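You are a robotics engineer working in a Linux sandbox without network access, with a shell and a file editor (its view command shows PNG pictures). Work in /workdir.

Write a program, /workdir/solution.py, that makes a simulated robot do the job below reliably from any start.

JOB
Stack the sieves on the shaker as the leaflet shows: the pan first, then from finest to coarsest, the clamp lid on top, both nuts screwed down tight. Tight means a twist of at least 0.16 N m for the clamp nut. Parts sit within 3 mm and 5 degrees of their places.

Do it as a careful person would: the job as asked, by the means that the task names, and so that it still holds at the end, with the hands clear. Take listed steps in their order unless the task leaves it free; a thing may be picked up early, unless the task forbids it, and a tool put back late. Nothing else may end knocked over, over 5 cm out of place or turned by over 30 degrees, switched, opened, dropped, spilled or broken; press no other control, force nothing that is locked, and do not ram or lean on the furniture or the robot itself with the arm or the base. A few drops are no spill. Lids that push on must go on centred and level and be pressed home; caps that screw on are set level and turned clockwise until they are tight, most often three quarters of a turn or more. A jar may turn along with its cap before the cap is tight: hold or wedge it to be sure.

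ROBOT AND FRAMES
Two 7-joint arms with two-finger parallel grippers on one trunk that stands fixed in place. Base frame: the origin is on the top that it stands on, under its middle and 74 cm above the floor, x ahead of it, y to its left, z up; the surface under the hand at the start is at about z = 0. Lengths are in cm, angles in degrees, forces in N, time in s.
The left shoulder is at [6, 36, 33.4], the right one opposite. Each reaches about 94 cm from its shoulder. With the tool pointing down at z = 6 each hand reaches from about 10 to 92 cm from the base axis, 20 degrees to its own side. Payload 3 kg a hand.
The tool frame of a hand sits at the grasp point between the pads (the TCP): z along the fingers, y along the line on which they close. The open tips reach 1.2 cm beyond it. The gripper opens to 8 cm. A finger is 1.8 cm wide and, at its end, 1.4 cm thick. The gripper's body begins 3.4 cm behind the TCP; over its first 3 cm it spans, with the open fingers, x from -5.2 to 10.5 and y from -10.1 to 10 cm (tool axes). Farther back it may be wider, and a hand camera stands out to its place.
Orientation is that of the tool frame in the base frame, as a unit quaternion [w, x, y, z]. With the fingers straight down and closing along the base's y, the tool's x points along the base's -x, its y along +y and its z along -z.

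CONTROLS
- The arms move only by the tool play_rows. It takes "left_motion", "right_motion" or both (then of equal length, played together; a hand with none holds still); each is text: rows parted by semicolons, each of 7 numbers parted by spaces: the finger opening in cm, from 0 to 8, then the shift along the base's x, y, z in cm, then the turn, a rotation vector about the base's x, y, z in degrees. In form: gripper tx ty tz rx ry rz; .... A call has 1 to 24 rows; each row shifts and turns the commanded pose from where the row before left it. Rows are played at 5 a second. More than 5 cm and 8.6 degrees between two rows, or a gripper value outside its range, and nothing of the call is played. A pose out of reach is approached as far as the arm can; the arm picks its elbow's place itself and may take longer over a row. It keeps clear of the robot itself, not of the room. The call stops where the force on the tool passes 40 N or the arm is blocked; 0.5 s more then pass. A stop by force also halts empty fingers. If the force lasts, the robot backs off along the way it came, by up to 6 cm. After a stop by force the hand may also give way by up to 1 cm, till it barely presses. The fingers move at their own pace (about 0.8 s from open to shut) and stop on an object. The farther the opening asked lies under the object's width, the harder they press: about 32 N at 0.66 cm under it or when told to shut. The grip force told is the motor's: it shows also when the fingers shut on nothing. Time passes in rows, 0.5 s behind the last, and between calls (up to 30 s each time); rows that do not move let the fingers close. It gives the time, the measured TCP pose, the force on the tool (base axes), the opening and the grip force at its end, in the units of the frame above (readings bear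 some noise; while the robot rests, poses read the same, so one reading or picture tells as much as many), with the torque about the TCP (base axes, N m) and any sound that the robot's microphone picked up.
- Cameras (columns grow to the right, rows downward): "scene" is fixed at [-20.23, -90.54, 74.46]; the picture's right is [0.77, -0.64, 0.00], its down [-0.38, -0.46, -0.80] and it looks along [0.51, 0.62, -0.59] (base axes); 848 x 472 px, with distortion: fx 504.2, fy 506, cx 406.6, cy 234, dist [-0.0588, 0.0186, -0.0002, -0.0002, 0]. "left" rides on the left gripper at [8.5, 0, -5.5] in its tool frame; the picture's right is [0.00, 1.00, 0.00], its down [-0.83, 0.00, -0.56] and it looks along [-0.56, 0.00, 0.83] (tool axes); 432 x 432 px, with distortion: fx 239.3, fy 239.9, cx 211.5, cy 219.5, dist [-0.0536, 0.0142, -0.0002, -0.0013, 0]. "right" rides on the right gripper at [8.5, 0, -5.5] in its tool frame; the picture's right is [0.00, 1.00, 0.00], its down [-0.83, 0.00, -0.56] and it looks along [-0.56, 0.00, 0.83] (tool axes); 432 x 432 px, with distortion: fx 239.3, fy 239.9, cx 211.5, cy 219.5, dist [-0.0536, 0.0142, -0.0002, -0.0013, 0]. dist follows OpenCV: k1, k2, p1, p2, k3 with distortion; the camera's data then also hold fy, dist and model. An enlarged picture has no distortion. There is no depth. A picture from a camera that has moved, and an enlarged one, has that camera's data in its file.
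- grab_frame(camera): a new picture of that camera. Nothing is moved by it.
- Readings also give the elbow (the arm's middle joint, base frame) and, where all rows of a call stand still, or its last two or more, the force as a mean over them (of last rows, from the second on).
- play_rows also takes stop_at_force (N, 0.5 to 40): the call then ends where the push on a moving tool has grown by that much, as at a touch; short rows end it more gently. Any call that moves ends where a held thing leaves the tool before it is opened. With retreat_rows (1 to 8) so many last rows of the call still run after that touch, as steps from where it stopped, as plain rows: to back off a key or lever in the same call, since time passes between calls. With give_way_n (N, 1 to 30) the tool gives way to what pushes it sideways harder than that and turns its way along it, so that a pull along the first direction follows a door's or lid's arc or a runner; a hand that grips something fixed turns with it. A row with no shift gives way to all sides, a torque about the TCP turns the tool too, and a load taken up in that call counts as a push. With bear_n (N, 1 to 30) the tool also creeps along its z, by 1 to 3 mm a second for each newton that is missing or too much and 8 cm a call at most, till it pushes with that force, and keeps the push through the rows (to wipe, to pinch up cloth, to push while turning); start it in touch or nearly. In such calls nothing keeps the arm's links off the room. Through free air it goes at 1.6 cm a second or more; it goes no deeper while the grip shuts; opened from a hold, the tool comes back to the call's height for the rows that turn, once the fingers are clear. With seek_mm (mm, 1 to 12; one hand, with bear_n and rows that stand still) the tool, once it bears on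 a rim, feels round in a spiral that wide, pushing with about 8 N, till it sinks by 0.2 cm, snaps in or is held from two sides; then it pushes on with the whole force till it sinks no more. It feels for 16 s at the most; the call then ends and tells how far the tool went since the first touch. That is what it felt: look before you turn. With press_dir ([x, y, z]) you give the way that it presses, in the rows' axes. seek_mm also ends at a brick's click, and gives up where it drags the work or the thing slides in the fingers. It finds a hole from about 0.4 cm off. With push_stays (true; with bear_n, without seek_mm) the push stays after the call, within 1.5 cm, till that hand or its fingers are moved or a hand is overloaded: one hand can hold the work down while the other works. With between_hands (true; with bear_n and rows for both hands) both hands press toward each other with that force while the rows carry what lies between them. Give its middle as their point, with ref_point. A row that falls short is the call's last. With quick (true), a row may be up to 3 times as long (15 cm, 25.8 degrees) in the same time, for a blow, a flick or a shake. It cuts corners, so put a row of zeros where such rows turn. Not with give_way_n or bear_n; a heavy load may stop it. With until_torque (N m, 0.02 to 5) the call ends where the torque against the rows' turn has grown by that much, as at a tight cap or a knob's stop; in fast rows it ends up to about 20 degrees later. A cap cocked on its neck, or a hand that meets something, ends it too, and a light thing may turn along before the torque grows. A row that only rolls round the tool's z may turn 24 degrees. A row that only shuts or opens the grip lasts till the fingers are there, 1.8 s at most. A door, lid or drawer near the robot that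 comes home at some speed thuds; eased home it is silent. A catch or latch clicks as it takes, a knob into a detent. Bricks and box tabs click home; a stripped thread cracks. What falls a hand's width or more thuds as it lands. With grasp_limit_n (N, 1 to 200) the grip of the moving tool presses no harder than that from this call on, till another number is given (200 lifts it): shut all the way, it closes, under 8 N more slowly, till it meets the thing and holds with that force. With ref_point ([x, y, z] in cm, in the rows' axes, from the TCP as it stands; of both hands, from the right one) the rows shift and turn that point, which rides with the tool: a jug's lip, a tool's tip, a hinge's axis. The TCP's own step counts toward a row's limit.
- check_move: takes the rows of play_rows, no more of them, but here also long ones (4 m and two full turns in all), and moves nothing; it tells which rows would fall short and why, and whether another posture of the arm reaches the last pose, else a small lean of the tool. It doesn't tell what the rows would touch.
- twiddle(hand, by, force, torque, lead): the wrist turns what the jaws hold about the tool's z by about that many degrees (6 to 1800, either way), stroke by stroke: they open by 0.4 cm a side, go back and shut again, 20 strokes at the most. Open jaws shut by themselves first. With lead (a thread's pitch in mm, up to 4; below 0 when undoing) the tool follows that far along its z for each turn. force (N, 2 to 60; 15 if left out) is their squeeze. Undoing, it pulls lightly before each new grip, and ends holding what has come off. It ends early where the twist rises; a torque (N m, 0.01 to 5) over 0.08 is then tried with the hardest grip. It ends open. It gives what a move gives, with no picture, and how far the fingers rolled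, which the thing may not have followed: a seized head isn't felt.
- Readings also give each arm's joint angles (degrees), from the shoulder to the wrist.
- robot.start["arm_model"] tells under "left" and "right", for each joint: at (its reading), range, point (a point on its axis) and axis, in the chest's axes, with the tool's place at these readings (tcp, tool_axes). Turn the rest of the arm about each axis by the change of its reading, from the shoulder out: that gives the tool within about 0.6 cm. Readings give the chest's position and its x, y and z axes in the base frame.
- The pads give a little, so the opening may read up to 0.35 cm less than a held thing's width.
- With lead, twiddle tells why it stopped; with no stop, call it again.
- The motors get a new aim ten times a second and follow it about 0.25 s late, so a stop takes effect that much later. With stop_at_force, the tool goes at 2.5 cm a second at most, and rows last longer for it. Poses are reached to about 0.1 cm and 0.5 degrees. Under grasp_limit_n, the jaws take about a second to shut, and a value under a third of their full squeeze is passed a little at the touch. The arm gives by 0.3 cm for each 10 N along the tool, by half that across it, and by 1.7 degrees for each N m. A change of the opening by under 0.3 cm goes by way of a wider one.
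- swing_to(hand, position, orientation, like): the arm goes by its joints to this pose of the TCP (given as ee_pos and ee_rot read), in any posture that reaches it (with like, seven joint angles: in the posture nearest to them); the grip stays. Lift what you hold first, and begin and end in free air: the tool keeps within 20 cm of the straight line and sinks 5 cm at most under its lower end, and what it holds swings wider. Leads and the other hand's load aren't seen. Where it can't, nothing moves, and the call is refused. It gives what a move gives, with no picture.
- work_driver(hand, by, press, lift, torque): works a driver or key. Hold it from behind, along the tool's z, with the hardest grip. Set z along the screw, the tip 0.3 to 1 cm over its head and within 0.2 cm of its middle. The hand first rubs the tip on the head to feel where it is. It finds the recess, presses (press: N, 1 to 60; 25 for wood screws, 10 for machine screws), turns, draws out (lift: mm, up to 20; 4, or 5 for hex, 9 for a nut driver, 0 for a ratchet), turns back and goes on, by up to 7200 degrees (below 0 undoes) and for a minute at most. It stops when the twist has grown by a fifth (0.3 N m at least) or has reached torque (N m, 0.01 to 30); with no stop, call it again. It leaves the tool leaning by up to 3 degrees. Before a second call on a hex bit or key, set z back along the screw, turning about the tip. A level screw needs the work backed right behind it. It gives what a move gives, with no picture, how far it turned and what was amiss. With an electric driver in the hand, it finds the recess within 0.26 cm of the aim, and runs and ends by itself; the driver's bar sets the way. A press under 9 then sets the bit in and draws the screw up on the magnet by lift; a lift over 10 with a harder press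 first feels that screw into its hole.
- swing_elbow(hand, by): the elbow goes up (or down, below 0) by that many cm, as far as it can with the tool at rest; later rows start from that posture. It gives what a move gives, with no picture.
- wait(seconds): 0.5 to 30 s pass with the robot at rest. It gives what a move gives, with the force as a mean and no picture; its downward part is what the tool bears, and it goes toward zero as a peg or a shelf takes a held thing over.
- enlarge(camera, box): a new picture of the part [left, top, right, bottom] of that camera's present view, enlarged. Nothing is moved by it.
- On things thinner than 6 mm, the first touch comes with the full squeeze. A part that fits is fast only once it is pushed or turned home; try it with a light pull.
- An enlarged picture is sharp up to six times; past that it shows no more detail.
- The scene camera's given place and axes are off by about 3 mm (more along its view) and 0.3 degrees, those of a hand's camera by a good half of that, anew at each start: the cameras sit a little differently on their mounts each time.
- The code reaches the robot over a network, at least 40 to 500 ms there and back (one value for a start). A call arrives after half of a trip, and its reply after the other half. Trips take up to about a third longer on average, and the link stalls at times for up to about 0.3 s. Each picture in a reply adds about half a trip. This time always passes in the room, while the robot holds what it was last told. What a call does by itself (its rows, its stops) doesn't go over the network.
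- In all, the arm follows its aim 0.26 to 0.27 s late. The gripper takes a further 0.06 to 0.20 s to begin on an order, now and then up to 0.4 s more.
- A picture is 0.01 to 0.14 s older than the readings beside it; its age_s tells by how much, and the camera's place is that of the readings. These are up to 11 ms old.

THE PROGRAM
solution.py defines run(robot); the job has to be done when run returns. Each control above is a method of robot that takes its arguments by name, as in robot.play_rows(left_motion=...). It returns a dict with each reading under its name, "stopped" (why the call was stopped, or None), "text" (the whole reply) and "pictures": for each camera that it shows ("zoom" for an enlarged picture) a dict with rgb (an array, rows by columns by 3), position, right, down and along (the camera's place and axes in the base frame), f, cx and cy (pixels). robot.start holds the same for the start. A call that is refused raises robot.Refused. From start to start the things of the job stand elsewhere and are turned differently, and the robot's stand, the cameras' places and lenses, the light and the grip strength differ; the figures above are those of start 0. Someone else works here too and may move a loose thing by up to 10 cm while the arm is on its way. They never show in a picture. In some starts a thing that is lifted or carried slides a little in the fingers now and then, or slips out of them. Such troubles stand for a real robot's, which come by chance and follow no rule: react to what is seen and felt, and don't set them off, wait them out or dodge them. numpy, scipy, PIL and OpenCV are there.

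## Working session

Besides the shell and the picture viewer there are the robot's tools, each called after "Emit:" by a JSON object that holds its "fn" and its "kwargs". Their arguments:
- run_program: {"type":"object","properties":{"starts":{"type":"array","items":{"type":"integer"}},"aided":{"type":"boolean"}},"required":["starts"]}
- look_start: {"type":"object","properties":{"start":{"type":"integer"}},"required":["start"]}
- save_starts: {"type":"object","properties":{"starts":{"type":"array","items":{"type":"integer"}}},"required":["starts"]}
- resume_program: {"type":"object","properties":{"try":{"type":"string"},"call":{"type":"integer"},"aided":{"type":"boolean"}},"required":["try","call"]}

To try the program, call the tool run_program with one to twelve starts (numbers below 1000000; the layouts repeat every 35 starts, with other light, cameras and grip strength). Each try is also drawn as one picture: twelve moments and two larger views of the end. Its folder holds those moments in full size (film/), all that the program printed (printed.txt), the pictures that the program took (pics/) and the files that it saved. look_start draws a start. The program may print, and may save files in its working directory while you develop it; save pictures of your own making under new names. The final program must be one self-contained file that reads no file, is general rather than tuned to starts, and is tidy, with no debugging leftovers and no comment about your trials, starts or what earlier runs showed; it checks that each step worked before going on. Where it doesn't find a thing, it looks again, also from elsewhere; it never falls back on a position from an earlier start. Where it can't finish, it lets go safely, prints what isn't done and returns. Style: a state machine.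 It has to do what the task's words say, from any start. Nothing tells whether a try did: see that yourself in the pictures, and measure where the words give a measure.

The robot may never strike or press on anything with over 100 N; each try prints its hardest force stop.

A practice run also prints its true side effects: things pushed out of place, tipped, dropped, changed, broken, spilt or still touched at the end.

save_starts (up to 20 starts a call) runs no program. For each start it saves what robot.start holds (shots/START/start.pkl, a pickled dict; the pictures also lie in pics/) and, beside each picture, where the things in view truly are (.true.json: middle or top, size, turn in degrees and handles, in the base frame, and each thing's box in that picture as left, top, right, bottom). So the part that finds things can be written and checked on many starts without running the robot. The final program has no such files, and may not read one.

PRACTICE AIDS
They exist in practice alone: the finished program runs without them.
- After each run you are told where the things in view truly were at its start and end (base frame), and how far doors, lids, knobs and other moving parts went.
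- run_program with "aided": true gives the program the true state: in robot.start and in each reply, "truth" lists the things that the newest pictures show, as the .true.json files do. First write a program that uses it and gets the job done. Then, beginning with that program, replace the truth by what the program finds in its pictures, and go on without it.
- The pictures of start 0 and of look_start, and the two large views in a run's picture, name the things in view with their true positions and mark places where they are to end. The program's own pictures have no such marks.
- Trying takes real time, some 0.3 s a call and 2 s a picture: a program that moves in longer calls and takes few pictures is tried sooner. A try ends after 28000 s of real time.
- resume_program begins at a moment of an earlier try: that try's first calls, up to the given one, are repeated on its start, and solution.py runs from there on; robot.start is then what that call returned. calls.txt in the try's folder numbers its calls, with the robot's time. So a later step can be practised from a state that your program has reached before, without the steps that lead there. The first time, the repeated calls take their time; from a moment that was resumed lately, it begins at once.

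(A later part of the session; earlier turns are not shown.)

```bash
cd /workdir && ls && wc -l src/*.py && cat src/p1_base.py src/p2_arm.py
```

```text
dev
lay.png
lg.sh
mk.sh
pics
plotlay.py
res.sh
runs
sheet0.png
sheet1.png
sheet2.png
sheet3.png
sheet4.png
sheet5.png
shots
solution.py
src
start0
tab.py
tab.txt
v.png
  116 src/p1_base.py
  196 src/p2_arm.py
  352 src/p3_vision.py
  121 src/p4_hand.py
  633 src/p5_job.py
 1418 total
"""Stack the pan and the sieves on the shaker, fit the clamp lid and screw both nuts tight.

The program is a state machine (class Job).  It finds the things with the hand cameras by
fitting edge models to the pictures, plans the arms' ways in joint space, and checks every
step by touch and by sight.  Lengths are in cm, angles in degrees, the frame is the base's.
"""
import itertools
from dataclasses import dataclass
from enum import Enum

import cv2
import numpy as np
from scipy.optimize import least_squares
from scipy.sparse.csgraph import dijkstra
from scipy.spatial.transform import Rotation

# ---------------------------------------------------------------- the things' dimensions
# Each thing's frame has its origin in the middle of its underside, with z up.
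SIEVE_R, SIEVE_INNER_R, SIEVE_H = 5.32, 5.0, 3.8     # the pan is shaped like a sieve
SKIRT_R, SKIRT_H = 4.85, 0.8                         # the part that nests in the one below
BAND_Z = (1.4, 3.25)                                 # the coloured band round a sieve
DECK_HALF, DECK_Z = (6.48, 10.5), 5.1                # the shaker; its rods lie on its y axis
HOUSING_HALF, HOUSING_Z = (7.8, 12.3), 3.7
RING_R, RING_Z = (5.0, 5.725), 6.07
ROD_Y, ROD_R, ROD_Z, TIP_R = 8.85, 0.4, 23.9, 0.3
LID_DISC_Z, BAR_Z, BAR_HALF = 1.06, 1.97, 1.4        # the lid; its bar lies on its x axis
HOLE_R, KNOB_HALF, KNOB_Z = 0.54, (2.4, 1.1), 4.2
NUT_R, NUT_LOBE, NUT_BORE_R = 1.75, 0.21, 0.47
NUT_COLLAR_H, NUT_H, THREAD_PITCH = 0.5, 2.0, 0.125
LEAFLET_HALF, LEAFLET_TOP = 21.0, (15.3, 26.5)

X, Y, Z = np.eye(3)
DOWN = np.diag([-1.0, 1.0, -1.0])                    # the tool with its fingers straight down


# ---------------------------------------------------------------- frames
def _turns(degrees, i, j):
    a = np.radians(np.asarray(degrees, float))
    m = np.broadcast_to(np.eye(3), a.shape + (3, 3)).copy()
    m[..., i, i] = m[..., j, j] = np.cos(a)
    m[..., j, i], m[..., i, j] = np.sin(a), -np.sin(a)
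    return m


def rot_y(degrees):
    return _turns(degrees, 2, 0)


def rot_z(degrees):
    return _turns(degrees, 0, 1)


def rot(vector):
    return Rotation.from_rotvec(vector, degrees=True).as_matrix()


def rot_vector(matrix):
    return Rotation.from_matrix(matrix).as_rotvec(degrees=True)


def wrap(degrees, period=360):
    return (degrees + period / 2) % period - period / 2


def norm(v):
    return np.linalg.norm(v, axis=-1)


def unit(v):
    return v / np.maximum(norm(v), 1e-9)[..., None]


@dataclass
class Pose:
    p: np.ndarray
    r: np.ndarray

    @staticmethod
    def upright(x, y, z=0.0, yaw=0.0):
        return Pose(np.array([x, y, z], float), rot_z(yaw))

    def __mul__(self, other):
        return Pose(self.p + self.r @ other.p, self.r @ other.r)

    def __call__(self, points):
        return np.asarray(points, float) @ self.r.T + self.p

    def inverse(self):
        return Pose(-self.p @ self.r, self.r.T)

    def raised(self, height):
        return Pose(self.p + height * Z, self.r)

    def turned(self, yaw):
        return Pose(self.p, rot_z(yaw) @ self.r)

    def levelled(self):
        return Pose.upright(*self.p, self.yaw)

    def nudged(self, step):
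        """Shifted by step[:3] and turned by step[3:], both along its own axes."""
        return self * Pose(np.asarray(step[:3], float), rot(step[3:]))

    @property
    def yaw(self):
        return np.degrees(np.arctan2(self.r[1, 0], self.r[0, 0]))

    @property
    def tilt(self):
        return np.degrees(np.arccos(min(1.0, abs(self.r[2, 2]))))


class Trouble(Exception):
    """A step did not work; the state machine decides what to do about it."""


# ---------------------------------------------------------------- arms and what is in their way
class Obstacles:
    """Upright cylinders and boxes on the table, and a limit to the right of the work."""

    def __init__(self, right_limit):
        self.right_limit = right_limit
        self.cylinders, self.boxes = [], []

    def cylinder(self, centre, radius, top):
        self.cylinders.append([centre[0], centre[1], radius, top])

    def box(self, pose, half):
        self.boxes.append((pose, np.array(half, float)))

    def room(self, points):
        """How far the points are from all but the table."""
        d = points[..., 1] - self.right_limit
        for x, y, radius, top in self.cylinders:
            side = np.hypot(points[..., 0] - x, points[..., 1] - y) - radius
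            d = np.minimum(d, np.hypot(np.maximum(side, 0), np.maximum(points[..., 2] - top, 0)))
        for pose, half in self.boxes:
            d = np.minimum(d, norm(np.maximum(np.abs((points - pose.p) @ pose.r) - half, 0)))
        return d

    def distance(self, points):
        return np.minimum(self.room(points), points[..., 2] + 0.3)


class Arm:
    """Kinematics and shape of one arm.  The left one is the mirror image of the right one."""

    UPPER, FORE, WRIST = np.array([[8.25, 0, 31.6], [-8.25, 0, 38.4], [-8.8, 0, 20.7]])
    PARKED = np.array([0.0, -30, 0, 60, 0, 150, 0])
    # Balls (x, y, z, radius) that cover the links, each in the frame of its link.
    UPPER_BALLS = [[2, 0, 24, 6.5], [8.25, 4, 31.6, 7], [8.25, -4, 31.6, 7]]
    FORE_BALLS = [[0, 0, -32, 6.5], [0, 0, -25, 6], [0, 5, -18, 5], [0, 8, -12, 4.3],
                  [0, 8.5, -6, 4.5], [0, 8.5, 0, 5.2], [0, 4, 0, 5.4], [0, 0, 0, 5.2]]
    WRIST_BALLS = [[-4.4, 0, 0, 5]] + [[-8.8, 0, z, 4.7] for z in (-3.5, 0, 3.5, 7)]
    HAND_BALLS = ([[x, y, z, 2.1] for y in np.linspace(-8.4, 8.4, 8)
                   for x, z in ((0, -5.3), (-1.2, -8.2), (1.2, -8.2))]
                  + [[0, -6.4, -12.5, 2.6], [-3.5, 0, -5.6, 2.3], [-3.5, 0, -7.5, 2.3],
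                     [8.9, 0, -6.2, 2.2], [5.5, 0, -8, 1.5]])

    def __init__(self, name, start):
        model = start["arm_model"][name]
        self.name = name
        self.side = 1 if name == "right" else -1
        self.shoulder = np.add(model["point"][1], start["chest position"])
        self.low, self.high = np.array(model["range"], float).T

    def frames(self, q):
        """Origins and axes of upper arm, forearm, wrist and tool, for postures q (..., 7)."""
        q = np.moveaxis(np.asarray(q, float), -1, 0)
        upper = rot_z(self.side * q[0]) @ rot_y(q[1]) @ rot_z(self.side * q[2])
        bent = upper @ rot_y(q[3])
        fore = bent @ rot_z(self.side * q[4])
        wrist = fore @ rot_y(q[5])
        centre = self.shoulder + upper @ self.UPPER + bent @ self.FORE
        return [(np.broadcast_to(self.shoulder, centre.shape), upper), (centre, fore),
                (centre, wrist), (centre + wrist @ self.WRIST, wrist @ rot_z(self.side * q[6]))]

    def tool(self, q):
        return Pose(*self.frames(q)[3])

    def margin(self, q):
        return np.minimum(q - self.low, self.high - q).min(-1)

    def postures(self, pose):
        """All postures that put the tool at the pose, for closely spaced angles of joint 7."""
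        q7 = np.arange(self.low[6] + 3, self.high[6] - 2, 3.0)
        wrist = pose.r @ rot_z(-self.side * q7)
        reach = pose.p - wrist @ self.WRIST - self.shoulder
        a, b = norm(self.UPPER), norm(self.FORE)
        kink = np.arctan2(*self.UPPER[::2]) - np.arctan2(*self.FORE[::2])
        found = []
        with np.errstate(invalid="ignore", divide="ignore"):
            q4 = np.degrees(kink + np.arccos((norm(reach) ** 2 - a * a - b * b) / (2 * a * b)))
            w = rot_y(-q4) @ self.UPPER + self.FORE
            m = np.einsum("nji,nj->ni", wrist, reach)
            spread = np.arccos(w[:, 2] / np.hypot(m[:, 0], m[:, 2]))
            for sign in (1, -1):
                q6 = wrap(np.degrees(np.arctan2(-m[:, 0], m[:, 2]) + sign * spread) - 70) + 70
                fore = wrist @ rot_y(-q6)
                n = np.einsum("nji,nj->ni", fore, reach)
                q5 = np.degrees(np.arctan2(-n[:, 1] / w[:, 0], n[:, 0] / w[:, 0]))
                upper = fore @ rot_z(-q5) @ rot_y(-q4)
                q1 = np.degrees(np.arctan2(upper[:, 1, 2], upper[:, 0, 2]))
                q2 = np.degrees(np.arccos(upper[:, 2, 2].clip(-1, 1)))
                q3 = np.degrees(np.arctan2(upper[:, 2, 1], -upper[:, 2, 0]))
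                for turn, lean in ((0, q2), (180, -q2)):
                    found.append(np.stack([self.side * wrap(q1 + turn), lean,
                                           self.side * wrap(q3 + turn), q4,
                                           self.side * q5, q6, q7], 1))
            q = np.vstack(found)
            return q[self.margin(q) > 2]

    def strain(self, q):
        """How far postures are from an easy one: elbow up, nothing twisted or near its end."""
        elbow = self.frames(q)[0][1] @ self.UPPER
        return (0.12 * np.maximum(0, 16 - self.margin(q)) + 0.006 * np.abs(q[..., 2])
                + 0.008 * np.abs(q[..., 4]) + 0.1 * np.maximum(0, 22 - elbow[..., 2])
                + 0.06 * np.maximum(0, 62 - q[..., 3]))

    def nearest(self, pose, q):
        """The posture at the pose into which posture q goes over, or None."""
        options = self.postures(pose)
        if not len(options):
            return None
        change = np.abs(options - q)
        change[:, 0] = change[:, 2] = np.abs((options - q)[:, [0, 2]].sum(1))
        best = np.argmin(0.02 * norm(change) + 0.003 * norm(options - q) + self.strain(options))
        return options[best] if change[best].max() < 70 else None

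    def clearance(self, q, obstacles, extra=()):
        """Least gap between arm and obstacles; extra holds more balls, in the tool's frame."""
        mirror = [1, self.side, 1, 1]
        links = [np.multiply(balls, mirror) for balls in
                 (self.UPPER_BALLS, self.FORE_BALLS, self.WRIST_BALLS, self.HAND_BALLS)]
        links[3] = np.vstack([links[3], np.reshape(extra, (-1, 4))])
        centres = np.concatenate([p[..., None, :] + balls[:, :3] @ np.swapaxes(r, -1, -2)
                                  for (p, r), balls in zip(self.frames(q), links)], -2)
        radii = np.concatenate([balls[:, 3] for balls in links])
        gap = obstacles.distance(centres)
        own = centres[..., len(links[0]) + 2:, :] - self.shoulder
        column = np.hypot(np.hypot(own[..., 0], own[..., 1]), np.maximum(own[..., 2], 0)) - 7.5
        gap[..., len(links[0]) + 2:] = np.minimum(gap[..., len(links[0]) + 2:], column)
        return (gap - radii).min(-1)

    def best_posture(self, pose, obstacles, extra=(), gap=1.5):
        """The easiest posture at the pose that keeps the gap, and its strain; or None, inf."""
        q = self.postures(pose)
        if len(q):
            strain = self.strain(q)
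            order = np.argsort(strain)[:24]
            room = self.clearance(q[order], obstacles, extra)
            cost = np.where(room > gap, strain[order] + 0.4 * np.maximum(0, 4 - room), np.inf)
            if np.isfinite(cost.min()):
                return q[order[cost.argmin()]], cost.min()
        return None, np.inf

    def waypoints(self, start, goal):
        """Postures by way of which the arm may go from start to goal."""
        vias = [start, goal]
        for q in (start, goal):
            pose = self.tool(q)
            vias += [self.nearest(pose.raised(h), q) for h in (6, 13, 20, 27)]
            vias += [q + [0, lean, 0, bend, 0, 0, 0]
                     for lean, bend in ((0, -18), (0, -36), (-15, 0), (-15, -25))]
        for q1, (q2, q4), share in itertools.product(
                range(-40, 90, 20), ((-20, 160), (10, 135), (-35, 142), (-5, 122), (-15, 110)),
                (0.2, 0.8)):
            vias.append([q1, q2, 0, q4, 0, 180 - q2 - q4, start[6] + share * (goal - start)[6]])
        return np.array(vias[:2] + [q for q in vias[2:]
                                    if q is not None and self.margin(np.array(q)) > 3])

    def route(self, start, goal, obstacles, extra=(), max_tilt=180):
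        """Postures from start to goal with clear straight lines in joint space between them."""
        vias = self.waypoints(start, goal)
        room = self.clearance(vias, obstacles, extra)
        keep = (room > 2.5) | (np.arange(len(vias)) < 2)
        vias, room = vias[keep], room[keep]
        lengths = norm((vias[:, None] - vias) * [1, 1.3, 0.7, 1, 0.5, 0.5, 0.3]) + 10
        checked = set()
        for _ in range(400):
            total, before = dijkstra(lengths, indices=0, return_predecessors=True)
            if not np.isfinite(total[1]):
                break
            path = [1]
            while path[0] != 0:
                path.insert(0, before[path[0]])
            for i, j in zip(path, path[1:]):
                if (i, j) in checked:
                    continue
                q = np.linspace(vias[i], vias[j], 3 + int(np.abs(vias[i] - vias[j]).max() / 1.5))
                tilt = np.degrees(np.arccos(-self.frames(q)[3][1][:, 2, 2].clip(-1, 1)))
                needed = min(2.5, min(room[i], room[j]) - 0.2)
                if tilt.max() > max_tilt or self.clearance(q, obstacles, extra).min() < needed:
                    lengths[i, j] = lengths[j, i] = 0
                    break
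                checked.add((i, j))
            else:
                return vias[path]
        return None

    def legs(self, start, goal, bend):
        """A line in joint space, cut so that the tool strays little from a plain move."""
        for count in range(1, 16):
            stops = np.linspace(start, goal, 2 * count + 1)
            p, r = self.frames(stops)[3]
            turn = rot_vector(r[2::2] @ np.swapaxes(r[:-1:2], 1, 2))
            stray = rot_vector(rot(turn / 2) @ r[:-1:2] @ np.swapaxes(r[1::2], 1, 2))
            if norm(stray).max() < bend and norm(p[1::2] - (p[2::2] + p[:-1:2]) / 2).max() < 5:
                break
        return stops[2::2]
```

```bash
cd /workdir && cat src/p3_vision.py
```

```text
# ---------------------------------------------------------------- edge models of the things
def loop(radius, z, count=48, centre=(0.0, 0.0), lobe=0.0):
    """Points and tangents of a level circle, or with lobe of a five-pointed star."""
    a = np.linspace(0, 2 * np.pi, count, endpoint=False)
    r = radius + lobe * np.cos(5 * a)
    points = np.stack([centre[0] + r * np.cos(a), centre[1] + r * np.sin(a), z + 0 * a], 1)
    return np.hstack([points, unit(np.roll(points, -1, 0) - np.roll(points, 1, 0))])


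def line(a, b, count):
    return np.hstack([np.linspace(a, b, count), np.tile(unit(np.subtract(b, a)), (count, 1))])


def rectangle(half, z, corner, count):
    x, y = half
    return np.vstack([edge for s in (1, -1) for edge in (
        line((s * x, corner - y, z), (s * x, y - corner, z), count),
        line((corner - x, s * y, z), (x - corner, s * y, z), count))])


def within(value, low, high):
    return (value > low + 0.04) & (value < high - 0.04)


@dataclass
class Shape:
    edges: np.ndarray       # rows of a point and the edge's direction there
    solid: object           # tells which points (x, y, z) lie inside the thing
    posts: list             # upright cylinders (x, y, radius, bottom, top), seen by their sides
    size: float             # the radius of a ball round it
    middle: float           # the height of that ball's centre

    def seen(self, pose, picture):
        """The edges that the picture can show, as points and directions in the base frame."""
        eye = pose.inverse()(picture.camera.p)
        edges = [self.edges]
        for x, y, radius, bottom, top in self.posts:
            towards = complex(eye[0] - x, eye[1] - y)
            for side in (1, -1) if abs(towards) > 2 * radius else ():
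                angle = np.angle(towards) + side * np.arccos(radius / abs(towards))
                at = (x + radius * np.cos(angle), y + radius * np.sin(angle))
                edges.append(line((*at, bottom), (*at, top), 2 + int(top - bottom)))
        points, tangents = np.hsplit(np.vstack(edges), 2)
        rays = points + np.arange(0.1, 9, 0.14)[:, None, None] * unit(eye - points)
        keep = ~self.solid(*np.moveaxis(rays, -1, 0)).any(0) & picture.shows(pose(points))
        return pose(points[keep]), tangents[keep] @ pose.r.T


def sieve_solid(x, y, z):
    r = np.hypot(x, y)
    return (within(r, SIEVE_INNER_R, SIEVE_R) & within(z, SKIRT_H, SIEVE_H)
            | (r < SKIRT_R) & within(z, 0, SKIRT_H))


def lid_solid(x, y, z):
    return ((np.hypot(x, y) < SIEVE_R - 0.04) & within(z, SKIRT_H, LID_DISC_Z)
            | (abs(x) < ROD_Y - 1) & (abs(y) < BAR_HALF - 0.04) & within(z, LID_DISC_Z, BAR_Z)
            | (abs(x) < KNOB_HALF[0]) & (abs(y) < KNOB_HALF[1]) & within(z, BAR_Z, KNOB_Z - 0.2))


def nut_solid(x, y, z):
    r = NUT_R + NUT_LOBE * np.cos(5 * np.arctan2(y, x))
    return (np.hypot(x, y) < r - 0.06) & within(z, NUT_COLLAR_H, NUT_H)


def shaker_solid(x, y, z):
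    return ((abs(x) < DECK_HALF[0] - 0.2) & (abs(y) < DECK_HALF[1] - 0.2) & (z < DECK_Z - 0.04)
            | within(np.hypot(x, y), *RING_R) & (z < RING_Z - 0.04))


def bar_end(side):
    arc = loop(BAR_HALF, BAR_Z, 20, (side * ROD_Y, 0))
    return np.vstack([arc[side * arc[:, 0] > ROD_Y], loop(HOLE_R, BAR_Z, 16, (side * ROD_Y, 0)),
                      line((-ROD_Y, side * BAR_HALF, BAR_Z), (ROD_Y, side * BAR_HALF, BAR_Z), 24)])


RIMS = [loop(SIEVE_R, SIEVE_H), loop(SIEVE_INNER_R, SIEVE_H)]
PAN = Shape(np.vstack(RIMS + [loop(SIEVE_R, SKIRT_H)]), sieve_solid,
            [(0, 0, SIEVE_R, SKIRT_H + 0.3, SIEVE_H - 0.3)], 6.2, 2.3)
SIEVE = Shape(np.vstack([PAN.edges] + [loop(SIEVE_R, z) for z in BAND_Z]), sieve_solid,
              PAN.posts, 6.2, 2.3)
LID = Shape(np.vstack([loop(SIEVE_R, LID_DISC_Z), bar_end(1), bar_end(-1)]), lid_solid, [], 10.8, 2)
NUT = Shape(np.vstack([loop(NUT_R, z, 50, lobe=NUT_LOBE) for z in (NUT_COLLAR_H, NUT_H)]
                      + [loop(NUT_BORE_R, NUT_H, 20)]), nut_solid, [], 2.5, 1.2)
SHAKER = Shape(np.vstack([loop(r, RING_Z) for r in RING_R] + [rectangle(DECK_HALF, DECK_Z, 0.6, 16)]
                         + [loop(TIP_R, ROD_Z, 10, (0, y)) for y in (ROD_Y, -ROD_Y)]),
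               shaker_solid, [(0, y, ROD_R, 8.0, ROD_Z - 0.5) for y in (ROD_Y, -ROD_Y)], 13.5, 5)


# ---------------------------------------------------------------- pictures
CAMERA = Pose(np.array([8.5, 0, -5.5]), rot_y(-34.27) @ rot_z(90))    # in the tool's frame
SIGHT = CAMERA.r @ unit(np.array([0, -0.15, 1]))    # a line of sight well clear of the fingers


def edge_field(image):
    """Per pixel, the edge's direction as a doubled angle; its size is near 1 on clear edges."""
    smooth = cv2.GaussianBlur(image, (0, 0), 0.6)
    g = cv2.Scharr(smooth, -1, 1, 0, scale=1 / 32) + 1j * cv2.Scharr(smooth, -1, 0, 1, scale=1 / 32)
    power = (abs(g) ** 2).sum(-1)
    return ((g * g).sum(-1) / (power + 8 * np.median(power) + 0.002)).astype(np.complex64)


def blur(values, sigma):
    return (cv2.GaussianBlur(values.real.copy(), (0, 0), sigma)
            + 1j * cv2.GaussianBlur(values.imag.copy(), (0, 0), sigma))


def sample(image, pixels):
    return cv2.remap(image, pixels.astype(np.float32), None, cv2.INTER_LINEAR)


class Picture:
    """A hand camera's picture, freed of distortion, with the gripper masked out."""

    def __init__(self, data, mount, opening):
        self.f, self.centre = data["f"], np.array([data["cx"], data["cy"]])
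        self.image = np.sqrt(data["rgb"].astype(np.float32) + 4)
        if "dist" in data:
            lens, ideal = (np.array([[self.f, 0, data["cx"]], [0, fy, data["cy"]], [0, 0, 1]])
                           for fy in (data["fy"], self.f))
            self.image = cv2.undistort(self.image, lens, np.array(data["dist"]), None, ideal)
        axes = np.transpose([data["right"], data["down"], data["along"]])
        self.given = Pose(np.array(data["position"], float), Rotation.from_matrix(axes).as_matrix())
        self.camera = self.given.nudged(mount)
        self.tool = self.given * CAMERA.inverse()
        self.free = np.pad(np.ones(np.subtract(self.image.shape[:2], 4), np.uint8), 2)
        blocks = [[(x, y, z) for x in (-3, 2.5) for y in (-10, 10) for z in (-3.3, -4)]]
        for side in (1, -1):
            blocks.append([(x, side * (opening / 2 + y), z) for x in (-1.1, 1.1) for y, z in
                           ((-0.1, 1.4), (1.5, 1.4), (-0.1, -1.2), (0.5, -3.4), (3.3, -3.4))])
        for block in blocks:
            outline = cv2.convexHull(self.project(self.tool(block)).astype(np.int32))
            cv2.fillConvexPoly(self.free, outline, 0)
        self.fields = {}

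    def project(self, points):
        v = self.camera.inverse()(points)
        return self.centre + self.f * v[..., :2] / np.maximum(v[..., 2:], 0.5)

    def lookup(self, values, pixels):
        u, v = np.moveaxis(np.rint(pixels).astype(int), -1, 0)
        return values[v.clip(0, values.shape[0] - 1), u.clip(0, values.shape[1] - 1)]

    def shows(self, points):
        return self.lookup(self.free, self.project(points)) > 0

    def scale(self, points):
        """Pixels to a cm at these points."""
        return self.f / np.maximum(self.camera.inverse()(points)[..., 2], 0.5)

    def field(self, sigma):
        level = max(0, round(2 * np.log2(sigma / 0.5)))
        if level not in self.fields:
            self.fields[level] = blur(edge_field(self.image) * self.free, 0.5 * 2 ** (level / 2))
        return self.fields[level]

    def normals(self, points, tangents):
        """Where edges lie in the picture, and their normals there."""
        pixels = self.project(points)
        along = unit(self.project(points + 0.02 * tangents) - pixels)
        return pixels, along[..., ::-1] * [1, -1]

    def agreement(self, points, tangents, sigma=0.5):
        """How well edges (..., n, 3) lie on the picture's edges: about 1 if they all do."""
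        pixels, normals = self.normals(points, tangents)
        expected = (normals[..., 0] - 1j * normals[..., 1]) ** 2
        return (self.lookup(self.field(sigma), pixels) * expected).real.mean(-1)

    def edge_offsets(self, pixels, normals, reach):
        """For each pixel, how far along its normal the likeliest edge lies, and how clear it is."""
        steps = np.arange(-np.ceil(2 * reach) - 2, np.ceil(2 * reach) + 2.1) / 2
        spots = pixels[:, None] + steps[:, None] * normals[:, None]
        aside = normals[:, None, ::-1] * [1, -1]
        profile = np.mean([sample(self.image, spots + s * aside) for s in (-1, 0, 1)], 0)
        slope = norm(profile[:, 2:] - profile[:, :-2])
        left, here, right = slope[:, :-2], slope[:, 1:-1], slope[:, 2:]
        clear = here / (here + 0.25) * (here >= left) * (here > right)
        best = np.arange(len(pixels)), np.argmax(clear * np.exp(-(steps[2:-2] / reach) ** 2), 1)
        fraction = (right - left)[best] / np.maximum(2 * (2 * here - left - right)[best], 1e-6)
        return steps[2:-2][best[1]] + fraction.clip(-0.5, 0.5) / 2, clear[best]

    def plan(self, xs, ys, z):
        """The picture laid on a level plane (rows along x), and where that plane is in view."""
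        points = np.stack(np.broadcast_arrays(xs[:, None], ys, z), -1)
        return sample(self.image, self.project(points)), self.shows(points)


# ---------------------------------------------------------------- fitting the models
UPRIGHT = (2.0, 2.0, 0.15, 0.3, 0.3, 20.0)      # how far a fit may shift and turn a standing thing


def score(shape, pose, picture):
    points, tangents = shape.seen(pose, picture)
    if len(points) < 20:
        return 0.0
    return picture.agreement(points, tangents, 0.015 * picture.scale(pose.p))


def search(shape, pose, picture, spread, pivot=None):
    """The pose near the given one that agrees best with the picture, by ever finer sampling.

    The spread tells how far to look in each of the six ways, along the axes of the pivot."""
    random = np.random.default_rng(0)
    pivot = pivot or pose
    held = pivot.inverse() * pose
    for shrink in (1, 0.5, 0.22, 0.1):
        points, tangents = shape.seen(pivot * held, picture)
        if len(points) < 20:
            break
        steps = random.uniform(-shrink, shrink, (1500 if shrink == 1 else 500, 6)) * spread
        steps[0] = 0
        axes = np.swapaxes(pivot.r @ rot(steps[:, 3:]), 1, 2)
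        moved = pivot.inverse()(points) @ axes + pivot(steps[:, None, :3])
        sigma = 0.16 * shrink * max(spread[:3]) * np.median(picture.scale(points))
        pivot = pivot.nudged(steps[picture.agreement(moved, tangents @ pivot.r @ axes, sigma).argmax()])
    return pivot * held


def edge_equations(shape, pose, picture, reach, pivot):
    """Edge offsets in units of their noise, their weights, and their slopes for a step."""
    points, tangents = shape.seen(pose, picture)
    if len(points) < 8:
        return np.zeros(0), np.zeros(0), np.zeros((0, 6))
    pixels, normals = picture.normals(points, tangents)
    scale = picture.scale(points)
    offsets, clear = picture.edge_offsets(pixels, normals, max(1.5, reach * np.median(scale)))
    depthwise = -((pixels - picture.centre) * normals).sum(1, keepdims=True) / picture.f
    pull = scale[:, None] * np.hstack([normals, depthwise]) @ picture.camera.r.T
    slopes = np.hstack([pull @ pivot.r, np.radians(np.cross(points - pivot.p, pull) @ pivot.r)])
    noise = np.hypot(0.4, 0.012 * scale)
    return offsets / noise, clear ** 2, slopes / noise[:, None]


def refine(shape, pose, pictures, spread, pivot=None):
    """Robust least-squares fit of a nearly right pose to the edges in the pictures."""
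    pivot = pivot or pose
    held, total, prior = pivot.inverse() * pose, np.zeros(6), np.diag(1 / np.square(spread))
    for reach in (0.2, 0.12, 0.07, 0.05):
        offsets, weights, slopes = map(np.concatenate, zip(*(
            edge_equations(shape, pivot * held, picture, reach, pivot) for picture in pictures)))
        step = np.zeros(6)
        for soft in np.array([100, 40, 20, 20]) * reach:
            weighted = slopes.T * weights / (2 + 2 * ((offsets - slopes @ step) / soft) ** 2) ** 2
            step = np.linalg.solve(weighted @ slopes + prior, weighted @ offsets - prior @ total)
        pivot, total = pivot.nudged(step), total + step
    return pivot * held


def fit(shape, guess, picture, spread, prior, pivot=None):
    """The best pose near the guess and its score; the guess itself competes with the search."""
    poses = [refine(shape, pose, [picture], prior, pivot)
             for pose in (guess, search(shape, guess, picture, spread, pivot))]
    scores = [score(shape, pose, picture) for pose in poses]
    return poses[np.argmax(scores)], max(scores)


def at_height(picture, point, z):
    """Where the line of sight through the point meets the level z."""
    ray = point - picture.camera.p
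    return picture.camera.p + ray * (z - picture.camera.p[2]) / ray[2]


def locate(shape, guess, picture, reach, turn):
    """The pose of a thing that stands on the table near the guess, and its score."""
    pose, quality = fit(shape, guess, picture, (reach, reach, 0, 0, 0, turn), UPRIGHT)
    x, y, _ = at_height(picture, pose([0, 0, shape.middle]), shape.middle)
    return Pose.upright(x, y, 0, pose.yaw), quality


def calibrate(views, guess):
    """The camera's offset on its mount and the shaker's pose that best explain the views, each
    of them a camera's given pose and the shaker's pose as seen from there."""
    marks = np.array([[0, y, z] for y in (ROD_Y, -ROD_Y) for z in (RING_Z, ROD_Z)]
                     + [[x, 0, RING_Z] for x in (6, -6)])

    guess = Pose.upright(*guess.p[:2], 0, guess.yaw)

    def errors(v):
        shaker = guess.nudged(v[6:])
        return np.concatenate([((given.nudged(v[:6]) * seen)(marks) - shaker(marks)).ravel() / 0.04
                               for given, seen in views] + [v[:6] / 0.2, v[8:11] / 0.15])

    fit = least_squares(errors, np.zeros(12), loss="soft_l1")
    return fit.x[:6], guess.nudged(fit.x[6:]), 0.04 * np.sqrt(np.mean(fit.fun ** 2))


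# ---------------------------------------------------------------- finding the things
PLAN_STEP = 0.15
PLAN_X, PLAN_Y = np.arange(0, 78, PLAN_STEP), np.arange(-80, 85, PLAN_STEP)


def round_spots(picture, radius, z, least):
    """Centres of level circles of about this radius at this height, the clearest first."""
    image, visible = picture.plan(PLAN_X, PLAN_Y, z)
    rows, columns = (slice(i.min(), i.max() + 1) for i in np.nonzero(visible))
    edges = edge_field(image[rows, columns]) * visible[rows, columns]
    span = np.arange(-round(radius / PLAN_STEP) - 4, round(radius / PLAN_STEP) + 5) * PLAN_STEP
    spoke = span + 1j * span[:, None]
    ring = np.exp(-((abs(spoke) - radius) / 0.25) ** 2)
    ring = ring / ring.sum() * np.exp(2j * np.angle(spoke))
    match = sum(cv2.filter2D(part(edges).copy(), -1, part(ring).astype(np.float32),
                             borderType=cv2.BORDER_CONSTANT) for part in (np.real, np.imag))
    i, j = np.nonzero((match >= cv2.dilate(match, np.ones((21, 21)))) & (match > least))
    order = np.argsort(-match[i, j])[:12]
    return np.stack([PLAN_X[rows][i], PLAN_Y[columns][j], z + 0 * i], 1)[order]


def mesh_pitch(picture, pose):
    """The distance between the wires of a sieve's mesh; 0 for the pan's plain floor."""
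    span = np.arange(-128, 128) / 32
    image, visible = picture.plan(pose.p[0] + span, pose.p[1] + span, pose.p[2] + SKIRT_H)
    floor = np.stack(np.broadcast_arrays(span[:, None], span, SKIRT_H), -1)
    eye = picture.camera.p - pose.p
    at_rim = floor + (eye - floor) * (SIEVE_H - SKIRT_H) / (eye[2] - SKIRT_H)
    room = np.minimum(4.0 - norm(floor[..., :2]), SIEVE_INNER_R - 0.2 - norm(at_rim[..., :2]))
    window = (room / 1.5).clip(0, 1) * cv2.blur(visible.astype(np.float32), (15, 15)) ** 4
    grey = image.mean(-1)
    ripple = np.fft.fft2((grey / cv2.GaussianBlur(grey, (0, 0), 14) - 1) * window) / window.sum()
    power = cv2.dilate(abs(np.fft.fftshift(ripple))[1:, 1:], np.ones((3, 3)))
    grid = np.minimum(power, np.rot90(power))       # wires run both ways; moire and rods do not
    waves = np.hypot(*np.ogrid[-127:128, -127:128]) / 8
    grid[(waves < 0.6) | (waves > 9)] = 0
    if grid.max() < 0.005:
        return 0.0
    first = waves[grid > 0.5 * grid.max()].min()
    ring = (waves < first + 0.3) & (grid > 0.5 * grid.max())
    return 1 / waves[ring].mean()


def find_leaflet(pictures):
    """The leaflet's pose: the middle of its bright front edge, with x pointing away."""
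    total, count = 0.0, 0.0
    for picture in pictures:
        image, visible = picture.plan(PLAN_X[::2], PLAN_Y[::2], 0.0)
        red = np.log(image[..., 0] + 1)
        visible = visible & np.roll(visible, 2, 0) & np.roll(visible, -2, 0)
        total += ((np.roll(red, -2, 0) - np.roll(red, 2, 0)) / 0.25).clip(-1, 1) * visible
        count += visible
    rise = (total / np.maximum(count, 1)).astype(np.float32)
    best, found = 0.5, None
    for yaw in np.arange(-24, 24.1, 1.0):
        strip = np.zeros((61, 151), np.float32)
        ends = (rot_z(yaw)[1::-1, 1] * LEAFLET_HALF / (2 * PLAN_STEP) * [[1], [-1]] + [75, 30])
        cv2.line(strip, *np.rint(ends).astype(int).tolist(), 1)
        match = cv2.filter2D(rise, -1, strip / strip.sum(), borderType=cv2.BORDER_CONSTANT)
        match[PLAN_X[::2] < 25] = 0
        i, j = np.unravel_index(match.argmax(), match.shape)
        if match[i, j] > best:
            best, found = match[i, j], Pose.upright(PLAN_X[2 * i], PLAN_Y[2 * j], 0, yaw)
    return found
```

```bash
cd /workdir && cat src/p4_hand.py; cat dev/plan.py; cat dev/debug.py; cat mk.sh res.sh lg.sh
```

```text
# ---------------------------------------------------------------- a hand
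CARRY_TILT = 55             # how far the tool may lean while it carries something


def finger_balls(opening):
    return [[0, side * (opening / 2 + y), z, radius] for side in (1, -1)
            for y, z, radius in ((0.7, 0.3, 1.1), (1.5, -2.0, 1.5))]


class Hand:
    """One arm with its gripper and its camera."""

    def __init__(self, robot, name):
        self.robot, self.name = robot, name
        self.arm = Arm(name, robot.start)
        self.order = 8.0                # the opening that is asked of the fingers
        self.drift = np.zeros(3), np.eye(3)     # from the readings' frame to the pictures'
        self.mount = np.zeros(6)        # how far the camera is off its given place
        self.shaker = None              # the shaker's pose as this arm measures it
        self.view = None
        self.read(robot.start)

    @property
    def pose(self):
        return Pose(self.reading.p + self.drift[0], self.drift[1] @ self.reading.r)

    def read(self, reply):
        w, x, y, z = reply[f"{self.name}_ee_rot"]
        self.reading = Pose(np.array(reply[f"{self.name}_ee_pos"], float),
                            Rotation.from_quat([x, y, z, w]).as_matrix())
        self.q = np.array(reply[f"{self.name}_joint angles"], float)
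        self.opening = reply[f"{self.name}_grip_width"]
        self.force = np.array(reply[f"{self.name}_force"], float)
        self.torque = np.array(reply[f"{self.name}_torque"], float)
        return reply

    def wait(self, seconds=0.5):
        self.read(self.robot.wait(seconds=seconds))

    def play(self, rows, **options):
        """Plays rows of shift and turn; returns why they were stopped, if they were."""
        text = ";".join(" ".join(f"{v:.4f}" for v in (self.order, *row)) for row in rows)
        return self.read(self.robot.play_rows(**{f"{self.name}_motion": text}, **options))["stopped"]

    def set_fingers(self, opening, **options):
        self.order = opening
        self.play(np.zeros((4, 6)), **options)

    def twiddle(self, degrees, torque):
        """Turns a nut along its thread, stroke by stroke; returns why that stopped, if it did."""
        reply = self.robot.twiddle(hand=self.name, by=degrees, torque=torque,
                                   lead=10 * THREAD_PITCH * (1 if degrees > 0 else -1))
        self.read(reply)
        self.order = float(np.clip(self.opening, NUTS.opening, 8))
        return reply["stopped"]

    def move(self, target, pace=2.0, **options):
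        step = np.r_[target.p - self.pose.p, rot_vector(target.r @ self.pose.r.T)]
        count = int(np.clip(np.ceil(max(norm(step[:3]) / pace, norm(step[3:]) / 4)), 1, 24))
        return self.play([step / count] * count, **options)

    def go(self, target, **options):
        """A straight move that is to touch nothing."""
        stopped = self.move(target, **options)
        if stopped or norm(target.p - self.pose.p) > 1.0:
            reason = stopped.split(": ", 1)[-1].split(";")[0] if stopped else "it fell short"
            raise Trouble(f"the {self.name} hand did not get through: {reason}")

    def settle(self, target, tolerance=0.06):
        """Goes to a pose close by as exactly as the joints' friction allows."""
        for share in (1.0, *[0.6] * 7):
            shift, turn = target.p - self.pose.p, rot_vector(target.r @ self.pose.r.T)
            if norm(shift * [1, 1, 0.5]) < tolerance and norm(turn) < 6 * tolerance:
                break
            self.go(Pose(self.pose.p + share * shift, rot(share * turn) @ self.pose.r), pace=0.5)

    def swing(self, goal, obstacles, load=()):
        """Goes to a posture, round the obstacles; load holds balls that cover what it carries."""
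        carrying = len(load) > 0
        extra = [*finger_balls(self.opening), *load]
        path = self.arm.route(self.q, goal, obstacles, extra, CARRY_TILT if carrying else 180)
        if path is None:
            raise Trouble(f"the {self.name} arm finds no free way")
        for start, end in zip(path, path[1:]):
            for q in self.arm.legs(start, end, 2.5 if carrying else 12):
                pose = self.arm.tool(q)
                x, y, z, w = Rotation.from_matrix(pose.r).as_quat()
                try:
                    stopped = self.read(self.robot.swing_to(
                        hand=self.name, position=pose.p.tolist(), orientation=[w, x, y, z],
                        like=q.tolist()))["stopped"]
                except self.robot.Refused:      # too near the robot for a swing: go there straight
                    stopped = self.go(pose, stop_at_force=15)
                if stopped:
                    raise Trouble(f"the {self.name} arm was stopped ({stopped})")

    def look(self):
        self.wait()
        data = self.robot.grab_frame(camera=self.name)["pictures"][self.name]
        self.view = Picture(data, self.mount, self.opening)
        self.drift = self.view.tool.p - self.reading.p, self.view.tool.r @ self.reading.r.T
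        self.barrel = data["dist"][0]
        return self.view

    def zoom(self, point, radius):
        """An enlarged part of the last view, round a ball."""
        view = self.view
        offset = view.project(point) - view.centre
        size = np.array(view.image.shape[1::-1])
        half = np.clip(1.08 * radius * view.scale(point) * np.hypot(1, norm(offset) / view.f),
                       size[0] / 12, size.min() / 2 - 1)
        middle = view.centre + offset * (1 + self.barrel * (norm(offset) / view.f) ** 2)
        middle = middle.clip(half, size - half)
        box = [int(v) for v in (*(middle - half), *(middle + half))]
        data = self.robot.enlarge(camera=self.name, box=box)["pictures"]["zoom"]
        return Picture(data, self.mount, self.opening)

    def close_up(self, shape, pose):
        return self.zoom(pose([0, 0, shape.middle]), shape.size)
import pickle,sys,time
exec(''.join(open('/workdir/src/'+f).read() for f in ('p1_base.py','p2_arm.py','p3_vision.py','p4_hand.py','p5_job.py')))
np.set_printoptions(suppress=True,precision=1,linewidth=200)
L=pickle.load(open('/workdir/dev/layouts.pkl','rb'))
class Fake:
    Refused=KeyError
    def __init__(s,k): s.start=pickle.load(open(f'/workdir/shots/{k}/start.pkl','rb'))
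PITCH={'sieve pan':0,'finest sieve':.159,'fine sieve':.296,'coarse sieve':.56,'coarsest sieve':1.05}
def make(k):
    job=Job(Fake(k)); job.shaker=Pose.upright(*L[k]['shaker'])
    for h in job.hands.values(): h.shaker=job.shaker
    job.leaflet=Pose.upright(55,job.shaker.p[1])
    for t in L[k]['things']:
        P=Pose.upright(*t['centre'][:2],0,t['yaw'])
        if t['name']=='leaflet': job.leaflet=Pose.upright(*t['centre'][:2],0,t['yaw']+90)*Pose.upright(-9.65,0)
        elif t['name'] in PITCH: job.loose.append(Thing(SIEVES,P,PITCH[t['name']]))
        else: job.loose.append(Thing(LIDS if 'lid' in t['name'] else NUTS,P))
    return job
def level(job,thing):
    if thing.kind is SIEVES: return sorted(PITCH.values()).index(thing.pitch)
    return 5 if thing.kind is LIDS else max(6,len(job.placed))
if __name__=='__main__':
  for k in map(int,sys.argv[1:]) if len(sys.argv)>1 else range(35):
    job=make(k); out=[]
    while job.loose:
        order=[SIEVES,LIDS,NUTS]
        th=min(job.loose,key=lambda t:(order.index(t.kind),t.pitch))
        job.placed=[th]*level(job,th)
        try:
            job.choose(); p=job.plan; job.hand=p.hand
            lean=rot_vector(p.grip.r@DOWN); c=p.grip.tilt
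            out.append('%s%s%s%s'%(p.hand.name[0],'%d'%round(c) if c>1 else '','' if p.final else '>(%d,%d)'%tuple(p.place.p[:2]),'*' if abs(p.pick_q[4])>60 or abs(p.pick_q[2])>60 else ''))
        except Trouble as e: out.append('FAIL(%d,%d)'%tuple(th.pose.p[:2]))
        job.loose.remove(th); job.placed=job.placed+[th]
    print(k,' '.join(out),flush=True)


# ================= development logging
import pickle, time
np.set_printoptions(suppress=True, precision=2, linewidth=200)
_LOG = open('log.txt', 'w', buffering=1)
def _log(*a): print(*a, file=_LOG)
def _ps3(p): return '%s r%s' % (p.p.round(2), rot_vector(p.r).round(2))
def _ps(p): return '%s r%s' % (p.p, rot_vector(p.r).round(1))
_N = [0]
class _Robot:
    def __init__(s, r): s._r = r; s.start = r.start; s.Refused = r.Refused
    def __getattr__(s, name):
        f = getattr(s._r, name)
        def g(**k):
            r = f(**k); _N[0] += 1
            if name in ('grab_frame', 'enlarge', 'wait'): return r
            h = k.get('hand') or ('left' if 'left_motion' in k else 'right')
            extra = [l for l in r['text'].split('\n') if not l.startswith(('clock', 'left_', 'right_', 'chest', 'left j', 'right j', 'truth'))]
            opt = {a: b for a, b in k.items() if a not in ('left_motion', 'right_motion', 'position', 'orientation', 'like', 'hand')}
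            _log('   #%d %.0fs %s %s %s p%s F%s T%s w%s q%s %s' % (_N[0], r['clock'], name, h[0], opt or '', r[h + '_ee_pos'], r[h + '_force'], r[h + '_torque'], r[h + '_grip_width'], np.round(r[h + '_joint angles']).astype(int).tolist(), extra or ''))
            return r
        return g
import io, base64, zlib
class _P(pickle.Pickler):
    def persistent_id(s, o):
        if isinstance(o, _Robot): return 'robot'
        if isinstance(o, Picture): return 'none'
        if isinstance(o, (type, Kind, Shape)):
            for k, v in globals().items():
                if v is o and not k.startswith('_'): return k
def _save(job, name):
    b = io.BytesIO(); _P(b).dump((job, name, _N[0])); open('st_%04d_%s.pkl' % (_N[0], name), 'wb').write(b.getvalue())
def _restore(data, robot):
    class U(pickle.Unpickler):
        def persistent_load(s, k): return robot if k == 'robot' else None if k == 'none' else globals()[k]
    job, name, _N[0] = U(io.BytesIO(data)).load(); return job, name
def _wrap(name):
    f = getattr(Job, name)
    def g(self, *a, **k):
        t = time.time(); _log('%s begins after call %d' % (name.upper(), _N[0])); _save(self, name)
        try: return f(self, *a, **k)
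        except Exception as e: _log('  !!', name, repr(e)); raise
        finally:
            if name == 'survey': _log('  shaker', self.shaker and _ps(self.shaker), 'leaflet', self.leaflet and _ps(self.leaflet), [(t.name, t.pose.p) for t in self.loose])
            if name == 'choose' and self.plan: p = self.plan; _log('  plan', self.thing.name, p.hand.name, 'grip', p.grip.p, 'pick', _ps(p.pick), p.pick_q.round(), 'place', _ps(p.place), p.place_q.round(), '%.1fs' % (time.time() - t))
            if name in ('approach', 'grasp'): _log('  pick', _ps(self.plan.pick))
            if name == 'inspect': _log('  pitches', [round(t.pitch, 3) for t in self.loose if t.kind is SIEVES])
    setattr(Job, name, g)
for _s in State:
    if hasattr(Job, _s.value): _wrap(_s.value)
_fg = Job.feel_grip
def _feel(self, *a, **k):
    r = _fg(self, *a, **k); g = self.grip
    _log('  grip', g.p, rot_vector(g.r @ self.plan.grip.r.T), 'w', self.hand.opening, 'score 0')
    return r
Job.feel_grip = _feel
_fit = fit
def fit(shape, guess, picture, spread, prior, pivot=None):
    import sys
    r = _fit(shape, guess, picture, spread, prior, pivot); f = sys._getframe(1); who = f.f_code.co_name
    if who == 'locate': who = f.f_back.f_code.co_name
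    _log('  fit', who, [k for k in ('NUT', 'LID', 'PAN', 'SIEVE', 'SHAKER') if globals()[k] is shape][0], r[0].p, 'moved', r[0].p - guess.p, 'tilt %.1f' % r[0].tilt, 'q %.2f' % r[1]); return r
_cal = calibrate
def calibrate(views, guess):
    r = _cal(views, guess); _log('  calibration', len(views), r[0].round(3), _ps(r[1]), '%.3f' % r[2]); return r
_RESUME = None
def run(robot):
    if _RESUME:
        job, name = _restore(base64.b64decode(_RESUME), _Robot(robot)); return _resumed(job, State(name))
    Job(_Robot(robot)).run()
def _resumed(job, state): job.run(state)

_mv = Hand.move
def _move(self, target, *a, **k):
    r = _mv(self, target, *a, **k); _log('        err', self.pose.p - target.p, rot_vector(self.pose.r @ target.r.T)); return r
Hand.move = _move
#!/bin/bash
# mk.sh [extra files]: build solution.py
cd /workdir; cat src/p1_base.py src/p2_arm.py src/p3_vision.py src/p4_hand.py src/p5_job.py "$@" > solution.py; python -c "import solution" 
#!/bin/bash
# res.sh statefile [extra files]
cd /workdir; f=$1; shift; python -c "
import base64,sys; print('_RESUME = %r' % base64.b64encode(open('$f','rb').read()).decode())" > /tmp/res.py; ./mk.sh dev/debug.py /tmp/res.py "$@"; rm -f log.txt
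#!/bin/bash
# lg.sh logfile : compact view
grep -v "swing_to.*\] $" $1 | sed -e 's/play_rows //; s/stopped in row/STOP row/; s/the force on the tool changed by as much as was asked.*/force/; s/(left hand)//; s/(right hand)//; s/stop_at_force/F/; s/, /,/g; s/  */ /g' | awk '/^ err/{printf " %s",$0; next}{printf "\n%s",$0}' | cut -c1-${2:-260}; echo
```

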